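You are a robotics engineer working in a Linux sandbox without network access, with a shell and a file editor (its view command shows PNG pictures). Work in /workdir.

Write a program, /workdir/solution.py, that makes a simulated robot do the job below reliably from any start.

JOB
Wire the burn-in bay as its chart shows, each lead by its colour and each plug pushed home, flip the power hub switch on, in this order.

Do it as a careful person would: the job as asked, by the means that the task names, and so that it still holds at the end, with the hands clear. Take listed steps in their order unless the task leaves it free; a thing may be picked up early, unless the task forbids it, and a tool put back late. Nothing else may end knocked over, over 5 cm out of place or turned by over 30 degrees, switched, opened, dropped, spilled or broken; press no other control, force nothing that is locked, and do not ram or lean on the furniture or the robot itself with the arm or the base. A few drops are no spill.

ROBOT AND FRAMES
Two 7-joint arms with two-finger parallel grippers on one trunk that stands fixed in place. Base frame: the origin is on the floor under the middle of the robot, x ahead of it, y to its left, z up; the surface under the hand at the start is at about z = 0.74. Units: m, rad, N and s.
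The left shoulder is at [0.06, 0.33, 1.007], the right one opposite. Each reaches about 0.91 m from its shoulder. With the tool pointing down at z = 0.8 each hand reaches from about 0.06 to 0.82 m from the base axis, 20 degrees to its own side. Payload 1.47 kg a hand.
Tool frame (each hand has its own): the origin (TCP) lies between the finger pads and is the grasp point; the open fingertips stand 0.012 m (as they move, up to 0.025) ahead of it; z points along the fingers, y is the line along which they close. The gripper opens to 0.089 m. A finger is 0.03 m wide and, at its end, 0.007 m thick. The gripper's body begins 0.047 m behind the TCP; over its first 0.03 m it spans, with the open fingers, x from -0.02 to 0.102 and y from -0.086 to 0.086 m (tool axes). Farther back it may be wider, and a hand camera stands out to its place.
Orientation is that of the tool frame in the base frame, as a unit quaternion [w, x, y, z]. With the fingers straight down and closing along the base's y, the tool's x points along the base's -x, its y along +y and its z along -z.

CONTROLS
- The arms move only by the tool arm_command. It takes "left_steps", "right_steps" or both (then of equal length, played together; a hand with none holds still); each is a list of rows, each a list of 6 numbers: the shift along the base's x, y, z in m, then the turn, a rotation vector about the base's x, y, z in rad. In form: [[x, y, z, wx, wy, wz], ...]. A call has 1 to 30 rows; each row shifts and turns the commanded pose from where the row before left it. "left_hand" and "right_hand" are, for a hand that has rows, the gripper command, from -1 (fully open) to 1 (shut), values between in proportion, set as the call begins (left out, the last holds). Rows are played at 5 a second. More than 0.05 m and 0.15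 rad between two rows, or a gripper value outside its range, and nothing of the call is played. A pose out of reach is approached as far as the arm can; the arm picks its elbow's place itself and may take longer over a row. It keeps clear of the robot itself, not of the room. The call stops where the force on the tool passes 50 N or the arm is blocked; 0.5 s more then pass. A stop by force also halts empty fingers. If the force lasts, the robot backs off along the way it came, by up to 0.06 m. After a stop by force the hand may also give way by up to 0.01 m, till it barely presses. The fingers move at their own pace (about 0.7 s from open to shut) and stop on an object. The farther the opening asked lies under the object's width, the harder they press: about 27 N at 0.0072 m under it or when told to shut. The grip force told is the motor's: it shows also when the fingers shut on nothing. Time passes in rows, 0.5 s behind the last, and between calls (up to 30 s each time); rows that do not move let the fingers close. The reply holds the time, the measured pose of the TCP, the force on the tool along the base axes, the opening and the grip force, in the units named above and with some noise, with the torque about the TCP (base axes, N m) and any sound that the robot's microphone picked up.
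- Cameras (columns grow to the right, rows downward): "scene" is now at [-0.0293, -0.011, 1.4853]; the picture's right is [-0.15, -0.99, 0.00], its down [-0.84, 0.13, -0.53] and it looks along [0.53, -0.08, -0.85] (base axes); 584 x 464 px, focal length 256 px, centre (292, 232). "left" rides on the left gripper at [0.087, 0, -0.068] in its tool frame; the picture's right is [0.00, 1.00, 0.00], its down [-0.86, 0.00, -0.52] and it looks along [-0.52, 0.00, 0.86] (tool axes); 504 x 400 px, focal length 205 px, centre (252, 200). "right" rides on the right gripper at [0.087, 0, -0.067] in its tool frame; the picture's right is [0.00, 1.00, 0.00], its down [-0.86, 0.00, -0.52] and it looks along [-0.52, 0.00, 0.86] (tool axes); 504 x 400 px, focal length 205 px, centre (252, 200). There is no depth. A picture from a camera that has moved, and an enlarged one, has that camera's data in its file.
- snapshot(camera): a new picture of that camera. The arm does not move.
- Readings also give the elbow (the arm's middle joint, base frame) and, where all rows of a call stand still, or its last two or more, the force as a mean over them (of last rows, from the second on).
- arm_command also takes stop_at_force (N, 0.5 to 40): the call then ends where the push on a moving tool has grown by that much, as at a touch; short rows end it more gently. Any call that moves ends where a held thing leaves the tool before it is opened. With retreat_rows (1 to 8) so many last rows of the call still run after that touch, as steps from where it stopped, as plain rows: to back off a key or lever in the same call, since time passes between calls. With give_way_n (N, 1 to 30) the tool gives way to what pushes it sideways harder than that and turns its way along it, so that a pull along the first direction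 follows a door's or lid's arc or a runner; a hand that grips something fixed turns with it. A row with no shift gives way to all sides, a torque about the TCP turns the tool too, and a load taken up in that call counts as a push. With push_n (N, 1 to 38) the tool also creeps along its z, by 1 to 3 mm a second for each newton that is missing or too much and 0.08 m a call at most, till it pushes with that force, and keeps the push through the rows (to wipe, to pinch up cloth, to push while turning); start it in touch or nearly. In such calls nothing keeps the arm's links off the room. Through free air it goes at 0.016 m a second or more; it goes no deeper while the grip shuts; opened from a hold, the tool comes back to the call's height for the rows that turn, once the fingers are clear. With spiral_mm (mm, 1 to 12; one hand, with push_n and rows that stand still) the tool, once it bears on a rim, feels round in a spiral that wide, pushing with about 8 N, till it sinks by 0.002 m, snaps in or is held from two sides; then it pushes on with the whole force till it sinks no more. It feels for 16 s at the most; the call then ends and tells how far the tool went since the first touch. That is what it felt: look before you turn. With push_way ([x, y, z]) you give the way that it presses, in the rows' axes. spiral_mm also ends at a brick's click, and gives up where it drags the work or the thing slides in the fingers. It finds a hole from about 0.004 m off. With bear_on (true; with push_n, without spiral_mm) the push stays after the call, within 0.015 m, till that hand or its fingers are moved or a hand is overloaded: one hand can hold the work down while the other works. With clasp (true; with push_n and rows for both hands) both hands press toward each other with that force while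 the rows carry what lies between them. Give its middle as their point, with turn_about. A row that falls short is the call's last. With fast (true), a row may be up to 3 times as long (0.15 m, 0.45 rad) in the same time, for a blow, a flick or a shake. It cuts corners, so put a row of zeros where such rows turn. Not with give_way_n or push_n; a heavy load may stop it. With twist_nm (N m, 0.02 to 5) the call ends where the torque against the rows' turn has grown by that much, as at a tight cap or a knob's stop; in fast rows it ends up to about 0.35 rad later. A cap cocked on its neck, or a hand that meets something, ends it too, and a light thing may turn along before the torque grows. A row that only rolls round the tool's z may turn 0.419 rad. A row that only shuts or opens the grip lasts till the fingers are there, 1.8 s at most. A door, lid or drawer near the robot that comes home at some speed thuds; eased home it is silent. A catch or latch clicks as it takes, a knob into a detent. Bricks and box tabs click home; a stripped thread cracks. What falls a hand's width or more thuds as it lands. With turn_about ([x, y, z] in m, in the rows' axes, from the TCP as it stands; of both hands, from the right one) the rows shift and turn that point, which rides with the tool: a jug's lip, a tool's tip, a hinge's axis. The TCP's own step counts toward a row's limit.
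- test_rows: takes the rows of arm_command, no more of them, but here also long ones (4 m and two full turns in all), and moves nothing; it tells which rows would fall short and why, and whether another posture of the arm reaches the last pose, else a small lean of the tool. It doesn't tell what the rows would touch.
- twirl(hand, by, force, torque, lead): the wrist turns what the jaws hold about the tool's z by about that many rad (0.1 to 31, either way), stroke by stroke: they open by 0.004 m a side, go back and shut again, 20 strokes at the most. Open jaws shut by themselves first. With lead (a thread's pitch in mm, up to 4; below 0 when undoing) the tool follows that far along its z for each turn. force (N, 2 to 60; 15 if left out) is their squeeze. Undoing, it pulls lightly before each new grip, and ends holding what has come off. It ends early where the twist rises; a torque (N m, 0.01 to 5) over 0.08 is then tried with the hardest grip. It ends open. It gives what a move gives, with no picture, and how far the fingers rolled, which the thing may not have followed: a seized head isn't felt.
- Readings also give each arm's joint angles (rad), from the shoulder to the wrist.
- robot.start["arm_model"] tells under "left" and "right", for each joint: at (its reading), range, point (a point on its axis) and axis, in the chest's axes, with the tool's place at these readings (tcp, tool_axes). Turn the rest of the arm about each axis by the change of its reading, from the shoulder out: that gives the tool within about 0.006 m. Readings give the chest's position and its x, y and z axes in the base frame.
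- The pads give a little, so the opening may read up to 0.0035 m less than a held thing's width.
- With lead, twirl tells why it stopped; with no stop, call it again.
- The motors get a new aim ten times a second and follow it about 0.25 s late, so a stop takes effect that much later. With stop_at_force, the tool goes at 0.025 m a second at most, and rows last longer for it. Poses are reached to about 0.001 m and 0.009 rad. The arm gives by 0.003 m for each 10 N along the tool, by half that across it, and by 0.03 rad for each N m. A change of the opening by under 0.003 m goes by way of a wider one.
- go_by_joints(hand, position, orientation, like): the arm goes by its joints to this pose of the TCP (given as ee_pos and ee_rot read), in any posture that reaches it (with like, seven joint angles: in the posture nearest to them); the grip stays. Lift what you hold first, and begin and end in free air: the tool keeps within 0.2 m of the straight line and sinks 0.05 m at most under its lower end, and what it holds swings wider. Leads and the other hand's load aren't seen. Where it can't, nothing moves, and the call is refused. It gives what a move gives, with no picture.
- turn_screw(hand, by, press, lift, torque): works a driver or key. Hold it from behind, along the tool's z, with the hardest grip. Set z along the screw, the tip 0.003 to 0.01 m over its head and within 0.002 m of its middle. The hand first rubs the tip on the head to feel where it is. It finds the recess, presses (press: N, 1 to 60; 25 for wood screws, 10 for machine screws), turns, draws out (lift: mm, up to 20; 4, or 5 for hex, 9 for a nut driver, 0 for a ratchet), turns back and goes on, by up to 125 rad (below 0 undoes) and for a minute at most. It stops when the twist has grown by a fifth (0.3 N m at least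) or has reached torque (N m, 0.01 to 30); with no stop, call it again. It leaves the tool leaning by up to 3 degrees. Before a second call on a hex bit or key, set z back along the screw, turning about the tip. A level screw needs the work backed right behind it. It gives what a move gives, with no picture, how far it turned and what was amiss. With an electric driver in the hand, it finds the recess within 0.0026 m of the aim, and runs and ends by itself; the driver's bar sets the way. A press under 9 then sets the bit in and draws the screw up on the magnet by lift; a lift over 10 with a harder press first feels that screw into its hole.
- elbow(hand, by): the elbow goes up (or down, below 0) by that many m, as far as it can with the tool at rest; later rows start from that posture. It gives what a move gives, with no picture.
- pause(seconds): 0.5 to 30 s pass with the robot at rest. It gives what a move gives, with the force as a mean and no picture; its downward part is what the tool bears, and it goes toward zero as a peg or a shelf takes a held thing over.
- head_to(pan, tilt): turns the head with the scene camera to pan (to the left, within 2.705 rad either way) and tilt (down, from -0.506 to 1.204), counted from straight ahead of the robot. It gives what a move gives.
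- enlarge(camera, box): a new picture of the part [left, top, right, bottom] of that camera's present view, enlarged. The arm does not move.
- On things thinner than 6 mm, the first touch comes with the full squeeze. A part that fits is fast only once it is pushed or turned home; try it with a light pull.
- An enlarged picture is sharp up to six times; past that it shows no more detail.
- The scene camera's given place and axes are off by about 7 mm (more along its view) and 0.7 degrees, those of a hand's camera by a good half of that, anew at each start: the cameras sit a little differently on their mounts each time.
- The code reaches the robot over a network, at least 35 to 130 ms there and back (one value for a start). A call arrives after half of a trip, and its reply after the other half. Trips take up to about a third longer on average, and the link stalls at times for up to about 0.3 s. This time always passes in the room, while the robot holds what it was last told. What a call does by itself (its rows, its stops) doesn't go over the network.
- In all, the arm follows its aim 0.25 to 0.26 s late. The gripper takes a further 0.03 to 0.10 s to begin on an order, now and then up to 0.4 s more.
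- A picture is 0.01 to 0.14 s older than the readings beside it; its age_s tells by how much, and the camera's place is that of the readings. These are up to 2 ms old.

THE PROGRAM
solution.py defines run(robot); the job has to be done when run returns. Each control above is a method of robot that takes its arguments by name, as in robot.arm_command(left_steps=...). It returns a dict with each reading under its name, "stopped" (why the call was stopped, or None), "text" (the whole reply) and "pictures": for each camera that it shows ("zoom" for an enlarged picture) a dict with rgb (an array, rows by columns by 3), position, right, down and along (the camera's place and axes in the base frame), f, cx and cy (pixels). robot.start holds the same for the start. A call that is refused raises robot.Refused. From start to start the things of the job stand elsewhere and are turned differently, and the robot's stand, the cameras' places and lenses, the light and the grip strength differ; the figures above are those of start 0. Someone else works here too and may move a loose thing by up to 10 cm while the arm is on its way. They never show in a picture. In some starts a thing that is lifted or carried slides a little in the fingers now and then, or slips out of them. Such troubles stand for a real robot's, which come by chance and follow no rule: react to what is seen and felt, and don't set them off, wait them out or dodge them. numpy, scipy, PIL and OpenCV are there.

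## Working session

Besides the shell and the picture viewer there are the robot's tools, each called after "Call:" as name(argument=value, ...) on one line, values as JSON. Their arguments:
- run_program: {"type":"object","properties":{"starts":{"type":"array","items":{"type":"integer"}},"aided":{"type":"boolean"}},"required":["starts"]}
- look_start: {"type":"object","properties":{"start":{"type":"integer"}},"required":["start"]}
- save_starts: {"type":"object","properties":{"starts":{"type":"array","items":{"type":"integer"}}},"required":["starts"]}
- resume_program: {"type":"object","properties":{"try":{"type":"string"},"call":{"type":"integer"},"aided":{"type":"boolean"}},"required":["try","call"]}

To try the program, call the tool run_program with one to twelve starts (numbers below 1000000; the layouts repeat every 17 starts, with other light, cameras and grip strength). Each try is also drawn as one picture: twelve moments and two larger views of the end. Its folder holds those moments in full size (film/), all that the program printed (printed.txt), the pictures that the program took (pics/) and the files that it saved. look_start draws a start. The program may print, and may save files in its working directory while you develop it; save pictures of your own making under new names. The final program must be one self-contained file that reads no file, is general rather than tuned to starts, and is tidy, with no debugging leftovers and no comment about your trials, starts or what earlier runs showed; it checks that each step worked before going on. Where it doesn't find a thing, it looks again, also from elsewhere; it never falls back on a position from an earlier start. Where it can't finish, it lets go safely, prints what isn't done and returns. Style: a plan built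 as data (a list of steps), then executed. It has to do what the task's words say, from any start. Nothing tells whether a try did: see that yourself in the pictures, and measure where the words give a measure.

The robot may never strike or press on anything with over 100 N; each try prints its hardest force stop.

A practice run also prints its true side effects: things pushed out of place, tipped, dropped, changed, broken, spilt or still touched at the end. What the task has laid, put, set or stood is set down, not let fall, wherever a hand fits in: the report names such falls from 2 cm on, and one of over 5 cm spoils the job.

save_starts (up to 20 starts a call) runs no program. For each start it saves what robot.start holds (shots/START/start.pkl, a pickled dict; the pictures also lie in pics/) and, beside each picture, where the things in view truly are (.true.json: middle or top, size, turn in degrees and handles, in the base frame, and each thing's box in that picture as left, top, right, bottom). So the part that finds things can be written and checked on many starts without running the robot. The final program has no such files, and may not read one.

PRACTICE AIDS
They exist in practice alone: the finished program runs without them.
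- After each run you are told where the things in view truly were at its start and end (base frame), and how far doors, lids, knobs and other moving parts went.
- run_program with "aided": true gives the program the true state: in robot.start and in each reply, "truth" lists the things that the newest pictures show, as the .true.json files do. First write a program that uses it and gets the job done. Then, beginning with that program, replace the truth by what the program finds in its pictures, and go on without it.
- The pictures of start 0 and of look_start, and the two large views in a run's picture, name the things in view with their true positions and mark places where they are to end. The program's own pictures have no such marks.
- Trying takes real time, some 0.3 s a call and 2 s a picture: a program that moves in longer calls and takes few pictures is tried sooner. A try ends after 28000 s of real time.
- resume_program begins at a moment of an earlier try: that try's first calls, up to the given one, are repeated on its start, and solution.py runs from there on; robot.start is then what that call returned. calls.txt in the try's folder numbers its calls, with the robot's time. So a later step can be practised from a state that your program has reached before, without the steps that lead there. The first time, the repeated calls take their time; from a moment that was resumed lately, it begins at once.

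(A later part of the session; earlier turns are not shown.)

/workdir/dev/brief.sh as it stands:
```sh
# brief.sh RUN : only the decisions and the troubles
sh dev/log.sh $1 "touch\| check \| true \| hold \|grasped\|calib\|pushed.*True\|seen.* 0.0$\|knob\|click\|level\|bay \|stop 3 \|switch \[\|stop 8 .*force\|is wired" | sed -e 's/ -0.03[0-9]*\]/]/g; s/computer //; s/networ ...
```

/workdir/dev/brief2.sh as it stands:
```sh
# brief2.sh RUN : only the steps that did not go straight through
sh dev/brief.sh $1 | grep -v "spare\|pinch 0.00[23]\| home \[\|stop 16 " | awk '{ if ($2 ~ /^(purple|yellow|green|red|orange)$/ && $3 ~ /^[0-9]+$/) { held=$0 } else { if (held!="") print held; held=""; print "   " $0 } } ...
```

Call:
run_program(starts=[44,42,36,38,41,43,49,34,39,40,48,50], aided=true)

```text
start 44: the program ran to its end; ended at 642 s after 332 calls; force stops 0; side effects: none; picture: runs/023_start44/film.png
truly, at the start (base frame, m): purple usb lead middle [0.497, 0.091, 0.742]; purple plug middle [0.477, -0.003, 0.744], turned -180.0 degrees; purple plug middle [0.517, -0.003, 0.744], turned 180.0 degrees; yellow network lead middle [0.301, 0.183, 0.744]; yellow plug middle [0.342, 0.069, 0.746], turned -148.0 degrees; yellow plug middle [0.377, 0.095, 0.746], turned -151.0 degrees; green network lead middle [0.384, -0.257, 0.743]; green plug middle [0.411, -0.112, 0.746], turned -18.0 degrees; green plug middle [0.449, -0.125, 0.746], turned -18.0 degrees; red power lead middle [0.332, 0.179, 0.743]; red plug middle [0.243, 0.083, 0.746], turned 148.0 degrees; red plug middle [0.277, 0.049, 0.746], turned 150.0 degrees; orange power lead middle [0.281, -0.347, 0.743]; orange plug middle [0.286, -0.231, 0.746], turned -12.0 degrees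; orange plug middle [0.325, -0.239, 0.746], turned -12.0 degrees; power hub switch middle [0.597, -0.172, 0.813], slid to 0.0 (shut 0.0, open 0.016)
truly, at the end (base frame, m): purple usb lead middle [0.446, 0.185, 0.763]; purple plug middle [0.53, 0.212, 0.778], turned -90.0 degrees; purple plug middle [0.53, 0.151, 0.778], turned -90.0 degrees; yellow network lead middle [0.428, 0.035, 0.761]; yellow plug middle [0.532, 0.022, 0.778], turned -90.0 degrees; yellow plug middle [0.532, 0.114, 0.778], turned -90.0 degrees; green network lead middle [0.402, -0.184, 0.755]; green plug middle [0.532, -0.05, 0.778], turned -90.0 degrees; green plug middle [0.532, -0.314, 0.778], turned -90.0 degrees; red power lead middle [0.422, -0.019, 0.762]; red plug middle [0.531, 0.077, 0.778], turned -90.0 degrees; red plug middle [0.531, -0.142, 0.778], turned -90.0 degrees; orange power lead middle [0.42, -0.285, 0.761]; orange plug middle [0.531, -0.218, 0.778], turned -90.0 degrees; orange plug middle [0.531, -0.351, 0.778], turned -90.0 degrees; power hub switch middle [0.597, -0.188, 0.813], slid to 0.016 (shut 0.0, open 0.016)
truly, parts that move: power hub switch slides from 0 (shut) to 16 (open) mm: 0 at the start, 0 to 16 on the way, 16 at the end
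The bay is wired and the power hub is on.

start 42: the program ran to its end; ended at 955 s after 472 calls; force stops 0; side effects: none; picture: runs/023_start42/film.png
truly, at the start (base frame, m): purple usb lead middle [0.582, 0.124, 0.742]; purple plug middle [0.521, 0.049, 0.744], turned 153.0 degrees; purple plug middle [0.556, 0.031, 0.744], turned 153.0 degrees; yellow network lead middle [0.505, 0.021, 0.743]; yellow plug middle [0.549, -0.054, 0.746], turned 178.0 degrees; yellow plug middle [0.589, -0.056, 0.746], turned 178.0 degrees; green network lead middle [0.605, -0.302, 0.742]; green plug middle [0.571, -0.168, 0.746], turned 23.0 degrees; green plug middle [0.608, -0.153, 0.746], turned 23.0 degrees; red power lead middle [0.374, 0.113, 0.743]; red plug middle [0.345, -0.02, 0.746], turned 176.0 degrees; red plug middle [0.385, -0.023, 0.746], turned 176.0 degrees; orange power lead middle [0.418, -0.224, 0.743]; orange plug middle [0.36, -0.123, 0.746], turned 20.0 degrees; orange plug middle [0.397, -0.109, 0.746], turned 20.0 degrees; power hub switch middle [0.697, -0.172, 0.813], slid to 0.0 (shut 0.0, open 0.016)
truly, at the end (base frame, m): purple usb lead middle [0.608, 0.188, 0.764]; purple plug middle [0.631, 0.151, 0.778], turned -90.0 degrees; purple plug middle [0.63, 0.212, 0.779], turned -90.0 degrees; yellow network lead middle [0.534, 0.028, 0.759]; yellow plug middle [0.633, 0.022, 0.778], turned -90.0 degrees; yellow plug middle [0.633, 0.114, 0.778], turned -90.0 degrees; green network lead middle [0.503, -0.169, 0.756]; green plug middle [0.632, -0.05, 0.778], turned -90.0 degrees; green plug middle [0.632, -0.314, 0.778], turned -90.0 degrees; red power lead middle [0.507, -0.031, 0.758]; red plug middle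 [0.631, -0.142, 0.778], turned -90.0 degrees; red plug middle [0.631, 0.077, 0.778], turned -90.0 degrees; orange power lead middle [0.52, -0.286, 0.76]; orange plug middle [0.631, -0.218, 0.778], turned -90.0 degrees; orange plug middle [0.631, -0.351, 0.778], turned -90.0 degrees; power hub switch middle [0.697, -0.188, 0.813], slid to 0.016 (shut 0.0, open 0.016)
truly, parts that move: power hub switch slides from 0 (shut) to 16 (open) mm: 0 at the start, 0 to 16 on the way, 16 at the end
The bay is wired and the power hub is on.

start 36: the program ran to its end; ended at 756 s after 377 calls; force stops 0; side effects: none; picture: runs/023_start36/film.png
truly, at the start (base frame, m): purple usb lead middle [0.476, 0.026, 0.742]; purple plug middle [0.448, -0.066, 0.744], turned 175.0 degrees; purple plug middle [0.487, -0.069, 0.744], turned 175.0 degrees; yellow network lead middle [0.332, 0.056, 0.744]; yellow plug middle [0.347, -0.06, 0.746], turned -163.0 degrees; yellow plug middle [0.386, -0.049, 0.746], turned -163.0 degrees; green network lead middle [0.402, -0.369, 0.743]; green plug middle [0.435, -0.225, 0.746], turned -21.0 degrees; green plug middle [0.473, -0.24, 0.746], turned -21.0 degrees; red power lead middle [0.295, 0.11, 0.743]; red plug middle [0.258, -0.021, 0.746], turned 173.0 degrees; red plug middle [0.29, -0.024, 0.746], turned 173.0 degrees; orange power lead middle [0.306, -0.307, 0.743]; orange plug middle [0.26, -0.2, 0.746], turned 13.0 degrees; orange plug middle [0.299, -0.191, 0.746], turned 13.0 degrees; power hub switch middle [0.597, -0.222, 0.813], slid to 0.0 (shut 0.0, open 0.016)
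truly, at the end (base frame, m): purple usb lead middle [0.438, 0.132, 0.763]; purple plug middle [0.53, 0.101, 0.778], turned -90.0 degrees; purple plug middle [0.531, 0.162, 0.778], turned -90.0 degrees; yellow network lead middle [0.423, -0.006, 0.761]; yellow plug middle [0.532, -0.028, 0.778], turned -90.0 degrees; yellow plug middle [0.532, 0.064, 0.778], turned -90.0 degrees; green network lead middle [0.402, -0.232, 0.755]; green plug middle [0.532, -0.1, 0.778], turned -90.0 degrees; green plug middle [0.532, -0.364, 0.778], turned -90.0 degrees; red power lead middle [0.428, -0.077, 0.763]; red plug middle [0.531, 0.027, 0.778], turned -90.0 degrees; red plug middle [0.531, -0.192, 0.778], turned -91.0 degrees; orange power lead middle [0.434, -0.335, 0.763]; orange plug middle [0.531, -0.401, 0.778], turned -90.0 degrees; orange plug middle [0.531, -0.268, 0.779], turned -90.0 degrees; power hub switch middle [0.597, -0.238, 0.813], slid to 0.016 (shut 0.0, open 0.016)
truly, parts that move: power hub switch slides from 0 (shut) to 16 (open) mm: 0 at the start, 0 to 16 on the way, 16 at the end
The bay is wired and the power hub is on.

start 38: the program ran to its end; ended at 815 s after 425 calls; force stops 0; side effects: none; picture: runs/023_start38/film.png
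truly, at the start (base frame, m): purple usb lead middle [0.513, 0.146, 0.743]; purple plug middle [0.471, 0.066, 0.744], turned 153.0 degrees; purple plug middle [0.507, 0.048, 0.744], turned 153.0 degrees; yellow network lead middle [0.397, 0.099, 0.743]; yellow plug middle [0.35, -0.009, 0.746], turned 167.0 degrees; yellow plug middle [0.389, -0.018, 0.746], turned 167.0 degrees; green network lead middle [0.409, -0.234, 0.743]; green plug middle [0.421, -0.1, 0.746], turned 12.0 degrees; green plug middle [0.46, -0.092, 0.746], turned 12.0 degrees; red power lead middle [0.237, 0.072, 0.743]; red plug middle [0.242, -0.063, 0.746], turned -170.0 degrees; red plug middle [0.281, -0.056, 0.746], turned -170.0 degrees; orange power lead middle [0.406, -0.328, 0.743]; orange plug middle [0.402, -0.212, 0.746], turned -8.0 degrees; orange plug middle [0.442, -0.218, 0.746], turned -8.0 degrees; power hub switch middle [0.597, -0.172, 0.813], slid to 0.0 (shut 0.0, open 0.016)
truly, at the end (base frame, m): purple usb lead middle [0.441, 0.166, 0.762]; purple plug middle [0.53, 0.151, 0.778], turned -90.0 degrees; purple plug middle [0.53, 0.212, 0.778], turned -90.0 degrees; yellow network lead middle [0.419, 0.069, 0.76]; yellow plug middle [0.532, 0.022, 0.778], turned -90.0 degrees; yellow plug middle [0.532, 0.114, 0.778], turned -90.0 degrees; green network lead middle [0.407, -0.164, 0.756]; green plug middle [0.532, -0.05, 0.778], turned -90.0 degrees; green plug middle [0.532, -0.314, 0.778], turned -90.0 degrees; red power lead middle [0.407, -0.031, 0.759]; red plug middle [0.531, -0.142, 0.778], turned -90.0 degrees; red plug middle [0.531, 0.077, 0.778], turned -90.0 degrees; orange power lead middle [0.421, -0.286, 0.761]; orange plug middle [0.531, -0.218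, 0.779], turned -90.0 degrees; orange plug middle [0.531, -0.351, 0.778], turned -90.0 degrees; power hub switch middle [0.597, -0.188, 0.813], slid to 0.016 (shut 0.0, open 0.016)
truly, parts that move: power hub switch slides from 0 (shut) to 16 (open) mm: 0 at the start, 0 to 16 on the way, 16 at the end
The bay is wired and the power hub is on.

start 41: the program ran to its end; ended at 851 s after 435 calls; force stops 0; side effects: none; picture: runs/023_start41/film.png
truly, at the start (base frame, m): purple usb lead middle [0.489, -0.002, 0.743]; purple plug middle [0.488, -0.082, 0.744], turned 168.0 degrees; purple plug middle [0.527, -0.091, 0.744], turned 168.0 degrees; yellow network lead middle [0.439, 0.066, 0.743]; yellow plug middle [0.41, -0.048, 0.746], turned 176.0 degrees; yellow plug middle [0.45, -0.051, 0.746], turned 175.0 degrees; green network lead middle [0.425, -0.313, 0.743]; green plug middle [0.494, -0.182, 0.746], turned -35.0 degrees; green plug middle [0.526, -0.205, 0.746], turned -35.0 degrees; red power lead middle [0.307, 0.096, 0.743]; red plug middle [0.254, -0.029, 0.746], turned 165.0 degrees; red plug middle [0.293, -0.039, 0.746], turned 165.0 degrees; orange power lead middle [0.262, -0.296, 0.743]; orange plug middle [0.296, -0.186, 0.746], turned -27.0 degrees; orange plug middle [0.332, -0.204, 0.746], turned -27.0 degrees; power hub switch middle [0.597, -0.172, 0.813], slid to 0.0 (shut 0.0, open 0.016)
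truly, at the end (base frame, m): purple usb lead middle [0.455, 0.182, 0.762]; purple plug middle [0.53, 0.212, 0.778], turned -90.0 degrees; purple plug middle [0.53, 0.151, 0.778], turned -90.0 degrees; yellow network lead middle [0.431, 0.103, 0.76]; yellow plug middle [0.533, 0.022, 0.778], turned -90.0 degrees; yellow plug middle [0.532, 0.114, 0.778], turned -90.0 degrees; green network lead middle [0.427, -0.183, 0.761]; green plug middle [0.532, -0.05, 0.778], turned 90.0 degrees; green plug middle [0.532, -0.314, 0.778], turned 90.0 degrees; red power lead middle [0.407, -0.031, 0.759]; red plug middle [0.531, -0.142, 0.778], turned -90.0 degrees; red plug middle [0.531, 0.077, 0.778], turned -90.0 degrees; orange power lead middle [0.42, -0.285, 0.761]; orange plug middle [0.531, -0.218, 0.778], turned -90.0 degrees; orange plug middle [0.531, -0.351, 0.778], turned -90.0 degrees; power hub switch middle [0.597, -0.188, 0.813], slid to 0.016 (shut 0.0, open 0.016)
truly, parts that move: power hub switch slides from 0 (shut) to 16 (open) mm: 0 at the start, 0 to 16 on the way, 16 at the end
The bay is wired and the power hub is on.

start 43: the program ran to its end; ended at 774 s after 389 calls; force stops 0; side effects: none; picture: runs/023_start43/film.png
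truly, at the start (base frame, m): purple usb lead middle [0.529, 0.117, 0.742]; purple plug middle [0.542, 0.022, 0.744], turned -160.0 degrees; purple plug middle [0.58, 0.035, 0.744], turned -160.0 degrees; yellow network lead middle [0.387, 0.002, 0.743]; yellow plug middle [0.377, -0.115, 0.746], turned -175.0 degrees; yellow plug middle [0.417, -0.113, 0.746], turned -175.0 degrees; green network lead middle [0.562, -0.213, 0.743]; green plug middle [0.575, -0.066, 0.746], turned -13.0 degrees; green plug middle [0.614, -0.074, 0.746], turned -13.0 degrees; red power lead middle [0.347, 0.13, 0.743]; red plug middle [0.33, -0.004, 0.746], turned -179.0 degrees; red plug middle [0.37, -0.004, 0.746], turned -179.0 degrees; orange power lead middle [0.408, -0.316, 0.743]; orange plug middle [0.348, -0.216, 0.746], turned 21.0 degrees; orange plug middle [0.386, -0.202, 0.746], turned 21.0 degrees; power hub switch middle [0.697, -0.222, 0.813], slid to 0.0 (shut 0.0, open 0.016)
truly, at the end (base frame, m): purple usb lead middle [0.538, 0.131, 0.763]; purple plug middle [0.63, 0.101, 0.778], turned -90.0 degrees; purple plug middle [0.63, 0.162, 0.778], turned -89.0 degrees; yellow network lead middle [0.519, 0.02, 0.76]; yellow plug middle [0.632, -0.028, 0.778], turned -90.0 degrees; yellow plug middle [0.632, 0.064, 0.778], turned -90.0 degrees; green network lead middle [0.526, -0.233, 0.759]; green plug middle [0.632, -0.364, 0.778], turned -90.0 degrees; green plug middle [0.632, -0.1, 0.778], turned -90.0 degrees; red power lead middle [0.522, -0.09, 0.762]; red plug middle [0.631, 0.027, 0.778], turned -90.0 degrees; red plug middle [0.631, -0.192, 0.779], turned -90.0 degrees; orange power lead middle [0.521, -0.336, 0.761]; orange plug middle [0.631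, -0.268, 0.779], turned -90.0 degrees; orange plug middle [0.631, -0.401, 0.778], turned -90.0 degrees; power hub switch middle [0.697, -0.238, 0.813], slid to 0.016 (shut 0.0, open 0.016)
truly, parts that move: power hub switch slides from 0 (shut) to 16 (open) mm: 0 at the start, 0 to 16 on the way, 16 at the end
The bay is wired and the power hub is on.

start 49: the program ran to its end; ended at 776 s after 382 calls; force stops 0; side effects: none; picture: runs/023_start49/film.png
truly, at the start (base frame, m): purple usb lead middle [0.517, 0.179, 0.742]; purple plug middle [0.472, 0.103, 0.744], turned 146.0 degrees; purple plug middle [0.505, 0.08, 0.744], turned 146.0 degrees; yellow network lead middle [0.433, 0.089, 0.743]; yellow plug middle [0.385, -0.009, 0.746], turned 147.0 degrees; yellow plug middle [0.418, -0.031, 0.746], turned 147.0 degrees; green network lead middle [0.504, -0.369, 0.743]; green plug middle [0.491, -0.244, 0.746], turned 33.0 degrees; green plug middle [0.524, -0.223, 0.746], turned 33.0 degrees; red power lead middle [0.278, 0.19, 0.743]; red plug middle [0.254, 0.056, 0.746], turned 178.0 degrees; red plug middle [0.294, 0.055, 0.746], turned 178.0 degrees; orange power lead middle [0.296, -0.192, 0.743]; orange plug middle [0.256, -0.083, 0.746], turned 10.0 degrees; orange plug middle [0.296, -0.076, 0.746], turned 10.0 degrees; power hub switch middle [0.597, -0.172, 0.813], slid to 0.0 (shut 0.0, open 0.016)
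truly, at the end (base frame, m): purple usb lead middle [0.441, 0.166, 0.762]; purple plug middle [0.531, 0.151, 0.778], turned -90.0 degrees; purple plug middle [0.53, 0.212, 0.778], turned -90.0 degrees; yellow network lead middle [0.422, 0.047, 0.76]; yellow plug middle [0.533, 0.022, 0.778], turned -90.0 degrees; yellow plug middle [0.533, 0.114, 0.778], turned -90.0 degrees; green network lead middle [0.406, -0.161, 0.756]; green plug middle [0.532, -0.05, 0.778], turned -90.0 degrees; green plug middle [0.532, -0.314, 0.778], turned -90.0 degrees; red power lead middle [0.407, -0.031, 0.758]; red plug middle [0.531, -0.142, 0.778], turned -90.0 degrees; red plug middle [0.531, 0.077, 0.778], turned -90.0 degrees; orange power lead middle [0.42, -0.285, 0.759]; orange plug middle [0.531, -0.218, 0.778], turned -90.0 degrees; orange plug middle [0.531, -0.351, 0.778], turned -90.0 degrees; power hub switch middle [0.597, -0.188, 0.813], slid to 0.016 (shut 0.0, open 0.016)
truly, parts that move: power hub switch slides from 0 (shut) to 16 (open) mm: 0 at the start, 0 to 16 on the way, 16 at the end
The bay is wired and the power hub is on.

start 34: the program ran to its end; ended at 655 s after 328 calls; force stops 0; side effects: none; picture: runs/023_start34/film.png
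truly, at the start (base frame, m): purple usb lead middle [0.465, -0.007, 0.742]; purple plug middle [0.48, -0.102, 0.744], turned -159.0 degrees; purple plug middle [0.517, -0.088, 0.744], turned -159.0 degrees; yellow network lead middle [0.414, 0.165, 0.743]; yellow plug middle [0.327, 0.085, 0.746], turned 142.0 degrees; yellow plug middle [0.359, 0.061, 0.746], turned 142.0 degrees; green network lead middle [0.479, -0.382, 0.743]; green plug middle [0.434, -0.241, 0.746], turned 10.0 degrees; green plug middle [0.473, -0.234, 0.746], turned 10.0 degrees; red power lead middle [0.227, 0.099, 0.742]; red plug middle [0.243, -0.036, 0.746], turned -165.0 degrees; red plug middle [0.282, -0.025, 0.746], turned -165.0 degrees; orange power lead middle [0.294, -0.233, 0.743]; orange plug middle [0.269, -0.12, 0.746], turned 3.0 degrees; orange plug middle [0.309, -0.118, 0.746], turned 3.0 degrees; power hub switch middle [0.597, -0.172, 0.813], slid to 0.0 (shut 0.0, open 0.016)
truly, at the end (base frame, m): purple usb lead middle [0.446, 0.185, 0.763]; purple plug middle [0.53, 0.212, 0.778], turned -90.0 degrees; purple plug middle [0.53, 0.151, 0.779], turned -90.0 degrees; yellow network lead middle [0.419, 0.071, 0.76]; yellow plug middle [0.532, 0.022, 0.778], turned -90.0 degrees; yellow plug middle [0.532, 0.114, 0.778], turned -90.0 degrees; green network lead middle [0.402, -0.186, 0.755]; green plug middle [0.532, -0.05, 0.778], turned -90.0 degrees; green plug middle [0.532, -0.314, 0.778], turned -90.0 degrees; red power lead middle [0.406, -0.031, 0.76]; red plug middle [0.531, -0.142, 0.779], turned -91.0 degrees; red plug middle [0.53, 0.077, 0.779], turned -90.0 degrees; orange power lead middle [0.434, -0.285, 0.763]; orange plug middle [0.531,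 -0.351, 0.778], turned -90.0 degrees; orange plug middle [0.53, -0.218, 0.779], turned -90.0 degrees; power hub switch middle [0.597, -0.188, 0.813], slid to 0.016 (shut 0.0, open 0.016)
truly, parts that move: power hub switch slides from 0 (shut) to 16 (open) mm: 0 at the start, 0 to 16 on the way, 16 at the end
The bay is wired and the power hub is on.

start 39: the program ran to its end; ended at 764 s after 379 calls; force stops 0; side effects: none; picture: runs/023_start39/film.png
truly, at the start (base frame, m): purple usb lead middle [0.545, -0.058, 0.742]; purple plug middle [0.51, -0.148, 0.744], turned 170.0 degrees; purple plug middle [0.549, -0.154, 0.744], turned 170.0 degrees; yellow network lead middle [0.434, 0.061, 0.743]; yellow plug middle [0.365, -0.035, 0.746], turned 154.0 degrees; yellow plug middle [0.401, -0.053, 0.746], turned 154.0 degrees; green network lead middle [0.467, -0.361, 0.743]; green plug middle [0.505, -0.218, 0.746], turned -23.0 degrees; green plug middle [0.542, -0.234, 0.746], turned -23.0 degrees; red power lead middle [0.326, 0.021, 0.743]; red plug middle [0.305, -0.113, 0.746], turned 180.0 degrees; red plug middle [0.345, -0.113, 0.746], turned 180.0 degrees; orange power lead middle [0.366, -0.326, 0.743]; orange plug middle [0.302, -0.229, 0.746], turned 24.0 degrees; orange plug middle [0.338, -0.213, 0.746], turned 24.0 degrees; power hub switch middle [0.647, -0.222, 0.813], slid to 0.0 (shut 0.0, open 0.016)
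truly, at the end (base frame, m): purple usb lead middle [0.488, 0.131, 0.762]; purple plug middle [0.58, 0.101, 0.778], turned -90.0 degrees; purple plug middle [0.581, 0.162, 0.778], turned -90.0 degrees; yellow network lead middle [0.469, 0.019, 0.76]; yellow plug middle [0.582, -0.028, 0.778], turned -90.0 degrees; yellow plug middle [0.582, 0.064, 0.778], turned -90.0 degrees; green network lead middle [0.452, -0.233, 0.756]; green plug middle [0.582, -0.1, 0.778], turned -90.0 degrees; green plug middle [0.582, -0.364, 0.778], turned -90.0 degrees; red power lead middle [0.456, -0.081, 0.76]; red plug middle [0.581, -0.192, 0.778], turned -90.0 degrees; red plug middle [0.581, 0.027, 0.778], turned -90.0 degrees; orange power lead middle [0.47, -0.336, 0.762]; orange plug middle [0.58, -0.268, 0.779], turned -89.0 degrees; orange plug middle [0.58, -0.401, 0.778], turned -90.0 degrees; power hub switch middle [0.647, -0.238, 0.813], slid to 0.016 (shut 0.0, open 0.016)
truly, parts that move: power hub switch slides from 0 (shut) to 16 (open) mm: 0 at the start, 0 to 16 on the way, 16 at the end
The bay is wired and the power hub is on.

start 40: the program ran to its end; ended at 702 s after 353 calls; force stops 0; side effects: none; picture: runs/023_start40/film.png
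truly, at the start (base frame, m): purple usb lead middle [0.47, 0.026, 0.742]; purple plug middle [0.447, -0.068, 0.744], turned 178.0 degrees; purple plug middle [0.487, -0.069, 0.744], turned 178.0 degrees; yellow network lead middle [0.354, 0.07, 0.743]; yellow plug middle [0.339, -0.05, 0.746], turned -177.0 degrees; yellow plug middle [0.381, -0.042, 0.746], turned 178.0 degrees; green network lead middle [0.469, -0.384, 0.743]; green plug middle [0.44, -0.24, 0.746], turned 4.0 degrees; green plug middle [0.48, -0.237, 0.746], turned 4.0 degrees; red power lead middle [0.352, 0.134, 0.744]; red plug middle [0.255, 0.038, 0.746], turned 143.0 degrees; red plug middle [0.288, 0.015, 0.746], turned 147.0 degrees; orange power lead middle [0.325, -0.246, 0.743]; orange plug middle [0.302, -0.132, 0.746], turned 2.0 degrees; orange plug middle [0.342, -0.131, 0.746], turned 2.0 degrees; power hub switch middle [0.597, -0.222, 0.813], slid to 0.0 (shut 0.0, open 0.016)
truly, at the end (base frame, m): purple usb lead middle [0.438, 0.132, 0.762]; purple plug middle [0.531, 0.101, 0.778], turned -90.0 degrees; purple plug middle [0.53, 0.162, 0.778], turned -90.0 degrees; yellow network lead middle [0.419, 0.019, 0.76]; yellow plug middle [0.533, -0.028, 0.778], turned -90.0 degrees; yellow plug middle [0.533, 0.064, 0.778], turned -90.0 degrees; green network lead middle [0.443, -0.272, 0.765]; green plug middle [0.532, -0.1, 0.778], turned -89.0 degrees; green plug middle [0.532, -0.364, 0.778], turned -90.0 degrees; red power lead middle [0.406, -0.083, 0.759]; red plug middle [0.531, -0.192, 0.778], turned -91.0 degrees; red plug middle [0.531, 0.027, 0.778], turned -90.0 degrees; orange power lead middle [0.43, -0.341, 0.772]; orange plug middle [0.531, -0.401,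 0.778], turned -90.0 degrees; orange plug middle [0.531, -0.268, 0.778], turned 90.0 degrees; power hub switch middle [0.597, -0.238, 0.813], slid to 0.016 (shut 0.0, open 0.016)
truly, parts that move: power hub switch slides from 0 (shut) to 16 (open) mm: 0 at the start, 0 to 16 on the way, 16 at the end
The bay is wired and the power hub is on.

start 48: the program ran to its end; ended at 754 s after 379 calls; force stops 0; side effects: none; picture: runs/023_start48/film.png
truly, at the start (base frame, m): purple usb lead middle [0.505, 0.094, 0.742]; purple plug middle [0.491, -0.001, 0.744], turned -177.0 degrees; purple plug middle [0.531, 0.002, 0.744], turned -177.0 degrees; yellow network lead middle [0.409, 0.08, 0.743]; yellow plug middle [0.411, -0.038, 0.746], turned -169.0 degrees; yellow plug middle [0.45, -0.03, 0.746], turned -169.0 degrees; green network lead middle [0.384, -0.327, 0.742]; green plug middle [0.364, -0.179, 0.746], turned -20.0 degrees; green plug middle [0.401, -0.193, 0.746], turned -20.0 degrees; red power lead middle [0.255, 0.157, 0.743]; red plug middle [0.232, 0.023, 0.746], turned 179.0 degrees; red plug middle [0.272, 0.022, 0.746], turned 179.0 degrees; orange power lead middle [0.329, -0.374, 0.743]; orange plug middle [0.281, -0.268, 0.746], turned 14.0 degrees; orange plug middle [0.32, -0.258, 0.746], turned 14.0 degrees; power hub switch middle [0.597, -0.172, 0.813], slid to 0.0 (shut 0.0, open 0.016)
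truly, at the end (base frame, m): purple usb lead middle [0.446, 0.185, 0.763]; purple plug middle [0.53, 0.212, 0.778], turned -90.0 degrees; purple plug middle [0.53, 0.151, 0.779], turned -90.0 degrees; yellow network lead middle [0.419, 0.069, 0.76]; yellow plug middle [0.533, 0.022, 0.778], turned -90.0 degrees; yellow plug middle [0.533, 0.114, 0.778], turned -90.0 degrees; green network lead middle [0.404, -0.193, 0.756]; green plug middle [0.532, -0.05, 0.778], turned -90.0 degrees; green plug middle [0.532, -0.314, 0.778], turned -90.0 degrees; red power lead middle [0.407, -0.032, 0.759]; red plug middle [0.53, -0.142, 0.779], turned -90.0 degrees; red plug middle [0.531, 0.077, 0.778], turned -90.0 degrees; orange power lead middle [0.42, -0.287, 0.761]; orange plug middle [0.531, -0.218, 0.778], turned -90.0 degrees; orange plug middle [0.53, -0.351, 0.779], turned -90.0 degrees; power hub switch middle [0.597, -0.188, 0.813], slid to 0.016 (shut 0.0, open 0.016)
truly, parts that move: power hub switch slides from 0 (shut) to 16 (open) mm: 0 at the start, 0 to 16 on the way, 16 at the end
The bay is wired and the power hub is on.

start 50: the program ran to its end; ended at 715 s after 348 calls; force stops 0; side effects: none; picture: runs/023_start50/film.png
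truly, at the start (base frame, m): purple usb lead middle [0.574, 0.098, 0.742]; purple plug middle [0.544, 0.019, 0.744], turned 150.0 degrees; purple plug middle [0.579, -0.001, 0.744], turned 150.0 degrees; yellow network lead middle [0.38, 0.022, 0.743]; yellow plug middle [0.369, -0.096, 0.746], turned -176.0 degrees; yellow plug middle [0.409, -0.093, 0.746], turned -176.0 degrees; green network lead middle [0.406, -0.246, 0.743]; green plug middle [0.464, -0.11, 0.746], turned -31.0 degrees; green plug middle [0.498, -0.131, 0.746], turned -31.0 degrees; red power lead middle [0.267, 0.087, 0.741]; red plug middle [0.29, -0.047, 0.746], turned -162.0 degrees; red plug middle [0.328, -0.034, 0.746], turned -162.0 degrees; orange power lead middle [0.33, -0.301, 0.744]; orange plug middle [0.302, -0.188, 0.746], turned 5.0 degrees; orange plug middle [0.341, -0.186, 0.746], turned 2.0 degrees; power hub switch middle [0.647, -0.222, 0.813], slid to 0.0 (shut 0.0, open 0.016)
truly, at the end (base frame, m): purple usb lead middle [0.493, 0.108, 0.762]; purple plug middle [0.58, 0.101, 0.779], turned -90.0 degrees; purple plug middle [0.581, 0.162, 0.778], turned -90.0 degrees; yellow network lead middle [0.469, 0.019, 0.76]; yellow plug middle [0.582, -0.028, 0.778], turned -90.0 degrees; yellow plug middle [0.583, 0.064, 0.778], turned -90.0 degrees; green network lead middle [0.452, -0.233, 0.756]; green plug middle [0.582, -0.1, 0.778], turned -90.0 degrees; green plug middle [0.582, -0.364, 0.778], turned -90.0 degrees; red power lead middle [0.456, -0.081, 0.76]; red plug middle [0.581, -0.192, 0.778], turned -90.0 degrees; red plug middle [0.581, 0.027, 0.779], turned -90.0 degrees; orange power lead middle [0.47, -0.336, 0.761]; orange plug middle [0.581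, -0.268, 0.779], turned -89.0 degrees; orange plug middle [0.581, -0.401, 0.778], turned -90.0 degrees; power hub switch middle [0.647, -0.238, 0.813], slid to 0.016 (shut 0.0, open 0.016)
truly, parts that move: power hub switch slides from 0 (shut) to 16 (open) mm: 0 at the start, 0 to 16 on the way, 16 at the end
The bay is wired and the power hub is on.
```

```bash
cd /workdir && cp -r dev/src dev/src_023 && for s in 44 42 36 38 41 43 49 34 39 40 48 50; do echo "== $s"; sh dev/brief2.sh 023_start$s; done | cut -c1-140
```

```text
== 44
== 42
153 green 3 [-0.075 0.021] 109.9 white NET right 0
   153 tow 0.306 False [-0.066 -0.219] 131.3 right [-0.28 0.17] 131.3994
   165 stop 5.0 r2 force
   166 stop 4 r2 force
173 green 2 [-0.071 0.14] -0.0 switch 3 right 0
   173 tow 0.054 True [-0.067 0.065] 0.1 right [-0.14 0.02] 0.1562
244 red 2 [-0.285 0.14] -90.0 black 12 V left 0
   247 red lead: the hand cannot get at the plug
250 red 2 [-0.285 0.141] -90.0 black 12 V left 1
   250 tow 0.078 True [-0.283 0.223] -96.7 left [-0.24 0.23] -96.7539
321 orange 5 [-0.196 0.065] 89.9 white 12 V right 0
   324 seen [0.447 -0.117 0.746] 90.7757 None 0.101
   324 tow 0.13 False [-0.186 -0.068] 98.0 right [-0.22 -0.19] 98.0475
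345 orange 4 [-0.214 -0.06] 84.9 white 12 V right 0
   351 stop 5 r5 force
   352 stop 5 r5 force
   352 orange lead: the fingers came down on something
356 orange 3 [-0.221 -0.029] 79.9 white 12 V right 0
   359 orange lead: the hand cannot get at the plug
362 orange 4 [-0.212 -0.06] 89.9 white 12 V right 1
   362 tow 0.054 True [-0.214 -0.118] 88.021 right [-0.18 -0.16] 88.021
408 orange 4 [-0.221 -0.043] 89.9 hub C right 1
   408 tow 0.054 True [-0.222 -0.101] 85.6 right [-0.26 -0.1] 85.6333
== 36
231 red 3 [-0.251 0.158] -120.0 hub A right 0
   231 tow 0.054 True [-0.222 0.208] 58.9 right [-0.18 0.2] 58.9934
251 red 2 [-0.208 0.148] -120.0 hub A right 0
   254 red lead: the hand cannot get at the plug
257 red 2 [-0.209 0.147] -120.0 hub A right 1
   257 tow 0.054 True [-0.18 0.197] 60.9 right [-0.14 0.17] 60.9027
276 red 4 [-0.153 0.115] -105.0 hub A right 0
   292 pushed [1.112 1.197 3.595] False
   295 again [3.712 1.397 3.695] True
== 38
49 purple 3 [-0.079 0.233] -115.1 dock USB left 0
   49 tow 0.19 False [-0.034 0.386] -1.4 left [-0.24 0.41] -1.4914
250 red 1 [-0.305 0.1] -100.1 hub A right 0
   251 ELBOW go_by_joints [-0.037 -0.361 1.285] [0.242 -0.061 0.93 ]
276 orange 4 [-0.099 -0.025] 79.8 white 12 V right 0
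   279 seen [0.444 -0.205 0.746] 81.7642 [0.023 0.026 0. ] 0.072
   279 tow 0.098 False [-0.111 -0.126] 89.4 right [-0.2 -0.19] 89.4426
299 orange 3 [-0.173 -0.093] 74.8 white 12 V right 0
   305 stop 5 r4 force
   306 stop 5 r6 force
   306 orange lead: the fingers came down on something
310 orange 3 [-0.174 -0.064] 64.8 white 12 V right 0
   313 orange lead: the hand cannot get at the plug
316 orange 3 [-0.171 -0.093] 74.8 white 12 V right 1
   316 tow 0.054 True [-0.185 -0.15] 79.1 right [-0.14 -0.16] 79.1906
362 orange 3 [-0.172 -0.052] 74.8 hub C right 1
   362 tow 0.054 True [-0.189 -0.108] 69.1 right [-0.24 -0.1] 69.1638
== 41
153 green 3 [-0.043 0.007] 54.9 white NET right 0
   153 tow 0.054 True [-0.045 -0.063] -127.4 right [-0.12 -0.01] -127.4799
172 green 4 [-0.082 0.036] 49.9 white NET right 0
   172 tow 0.054 True [-0.084 -0.027] 34.4 right [-0.14 0.05] 34.4302
191 green 4 [-0.073 0.072] 29.9 white NET right 0
   197 stop 5 r3 force
   198 stop 5 r4 force
   198 green lead: the fingers came down on something
202 green 4 [-0.094 0.09] 44.9 white NET right 0
   205 green lead: the hand cannot get at the plug
208 green 4 [-0.073 0.072] 29.9 white NET right 1
   208 tow 0.134 True [-0.192 0.005] 27.9 right [-0.22 -0.01] 5.4976
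   220 stop 5.0 r7 force
   221 stop 4 r2 force
228 green 2 [-0.101 0.056] 29.9 white NET right 0
   234 stop 5 r3 force
   235 stop 5 r4 force
   235 green lead: the fingers came down on something
239 green 3 [-0.1 0.055] 24.9 white NET right 1
   239 tow 0.054 True [-0.152 0.03] 26.8 right [-0.16 0.08] 26.8175
== 43
153 green 2 [-0.065 0.175] 74.9 white NET right 0
   153 tow 0.074 True [-0.046 0.092] 79.4 right [-0.14 0.08] 79.4564
   159 stop 5 r5 force
250 red 4 [-0.213 0.148] -110.0 hub A right 0
   253 seen [0.432 -0.082 0.746] -108.8929 [0.023 0.026 0. ] 0.09
   253 tow 0.114 False [-0.169 0.257] 66.0 right [-0.24 0.41] 66.0875
273 red 2 [-0.281 0.309] -115.0 hub A right 0
   273 tow 0.054 True [-0.256 0.362] -118.4 left [-0.22 0.32] -118.4344
== 49
49 purple 4 [-0.079 0.271] -120.128 dock USB left 0
   49 tow 0.21 False [-0.044 0.412] 49.1 left [-0.26 0.44] 49.1603
63 purple 4 [-0.079 0.271] -115.128 dock USB left 0
   63 tow 0.226 False [-0.056 0.4] 70.3 left [-0.22 0.44] 70.3715
186 green 3 [-0.057 -0.056] 119.872 white NET right 0
   186 tow 0.19 False [-0.026 -0.22] 80.2 right [-0.26 -0.19] 80.2423
   200 stop 4 r2 force
== 34
== 39
101 yellow 2 [-0.211 0.191] -80.0 black NET left 0
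   104 yellow lead: the hand cannot get at the plug
107 yellow 2 [-0.234 0.185] -90.0 black NET left 0
   110 yellow lead: the hand cannot get at the plug
113 yellow 2 [-0.211 0.191] -80.0 black NET left 1
   113 tow 0.078 True [-0.217 0.273] -95.358 left [-0.18 0.29] -95.358
158 yellow 1 [-0.232 0.185] -95.0 switch 1 right 1
   158 tow 0.054 True [-0.228 0.243] -90.7 left [-0.18 0.23] -90.7816
== 40
235 red 2 [-0.31 0.234] -110.0 hub A right 0
   235 tow 0.054 True [-0.289 0.288] 68.0 right [-0.26 0.26] 90.5264
== 48
257 orange 3 [-0.207 -0.046] 100.116 white 12 V right 0
   260 seen [0.338 -0.227 0.746] 98.3461 [0.023 0.029 0. ] 0.052
   260 tow 0.086 False [-0.195 -0.135] -78.4 right [-0.26 -0.19] -78.4516
280 orange 3 [-0.259 -0.099] 90.116 white 12 V right 0
   283 orange lead: the hand cannot get at the plug
286 orange 3 [-0.258 -0.101] 85.116 white 12 V right 1
   286 tow 0.058 True [-0.26 -0.163] -85.3 right [-0.22 -0.16] -85.3344
== 50
49 purple 3 [-0.057 0.237] -119.959 dock USB left 0
   49 tow 0.214 False [-0.046 0.375] 68.1 left [-0.28 0.38] 68.1872
```

```bash
cd /workdir && cat dev/mkprobe.py dev/probe_head.py; ls runs | tail -30; ls dev
```

```text
# mkprobe.py RUN probe.py : solution.py = sources + debug + probe, with that run's calibration
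import sys,re,glob
t=open(f'/workdir/runs/{sys.argv[1]}/trace.txt').read()
v=lambda s:[float(x) for x in s.split()]
bay=v(re.search(r'bay \[(.*)\]',t)[1]);err={k:v(x) for k,x in re.findall(r'calib (\w+) \[(.*)\]',t)}
src=''.join(open(f).read() for f in sorted(glob.glob('/workdir/dev/src/*.py'))+['/workdir/dev/debug.py','/workdir/dev/probe_head.py'])
open('/workdir/solution.py','w').write(src+f'\nBAY0={bay}\nERR0={err}\n'+open(sys.argv[2]).read())

def resumed(robot, bay, errors, seated=()):
    if not all(k in robot.start["pictures"] for k in ("left","right","scene")):
        pics = dict(robot.start["pictures"])
        for k in ("left","right","scene"):
            pics[k] = robot.snapshot(camera=k)["pictures"][k]
        start = dict(robot.start); start.update(robot.pause(seconds=0.5)); start["pictures"] = pics
        robot.start = start
    job = Job(robot)
    job.bay = Frame(np.array(bay[:3]) / 1000, turn(bay[3] / 1000))
    job.rig.errors = {k: np.array(v) / 1000 for k, v in errors.items()}
    S = {s.name: s for s in SOCKETS}
    job.wiring = {"purple": (S["drive dock USB"], S["black computer USB"]), "yellow": (S["black computer NET"], S["network switch 1"]),
                  "green": (S["network switch 3"], S["white computer NET"]), "red": (S["black computer 12 V"], S["power hub A"]),
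                  "orange": (S["power hub C"], S["white computer 12 V"])}
    job.seated = {s: c for c in seated for s in job.wiring[c]}
    return job, S
def truths(job, name):
    r = job.rig.call("snapshot", camera="scene")
    for o in r["truth"]:
        if o["name"] == name: trace("   T", o["centre"], o["yaw"], o["tilt"], o["foot_top_z"])
017_start7
017_start8
017_start9
018_start14
019_start14
020_start9
021_start18
021_start19
021_start20
021_start21
021_start24
021_start25
021_start26
021_start27
021_start28
021_start29
021_start30
021_start32
023_start34
023_start36
023_start38
023_start39
023_start40
023_start41
023_start42
023_start43
023_start44
023_start48
023_start49
023_start50
042_left.png
ba0.py
brief.sh
brief2.sh
build.sh
d_job_009.py
debug.py
env.py
exp1.py
exp2.py
exp3.py
exp4.py
g.png
g1.png
g2.png
grid.py
kin.py
lay.py
lib0.py
lib1.py
log.sh
m0.png
m1.png
m2.png
mkprobe.py
mont.py
p1.py
p2.py
p3.py
pc.py
pic.py
probe_head.py
src
src_010
src_017
src_021
src_023
surv.py
sv.py
sv2.py
t_cal.py
t_check.py
t_elbow.py
t_elbow2.py
t_elbow3.py
t_elbow4.py
t_fit.py
t_geo.py
t_guess.py
t_hand.py
t_hand2.py
t_hand3.py
t_hold.py
t_hover.py
t_hsv.py
t_len.py
t_map.py
t_plan.py
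t_see.py
t_tmp.py
x0.npy
```

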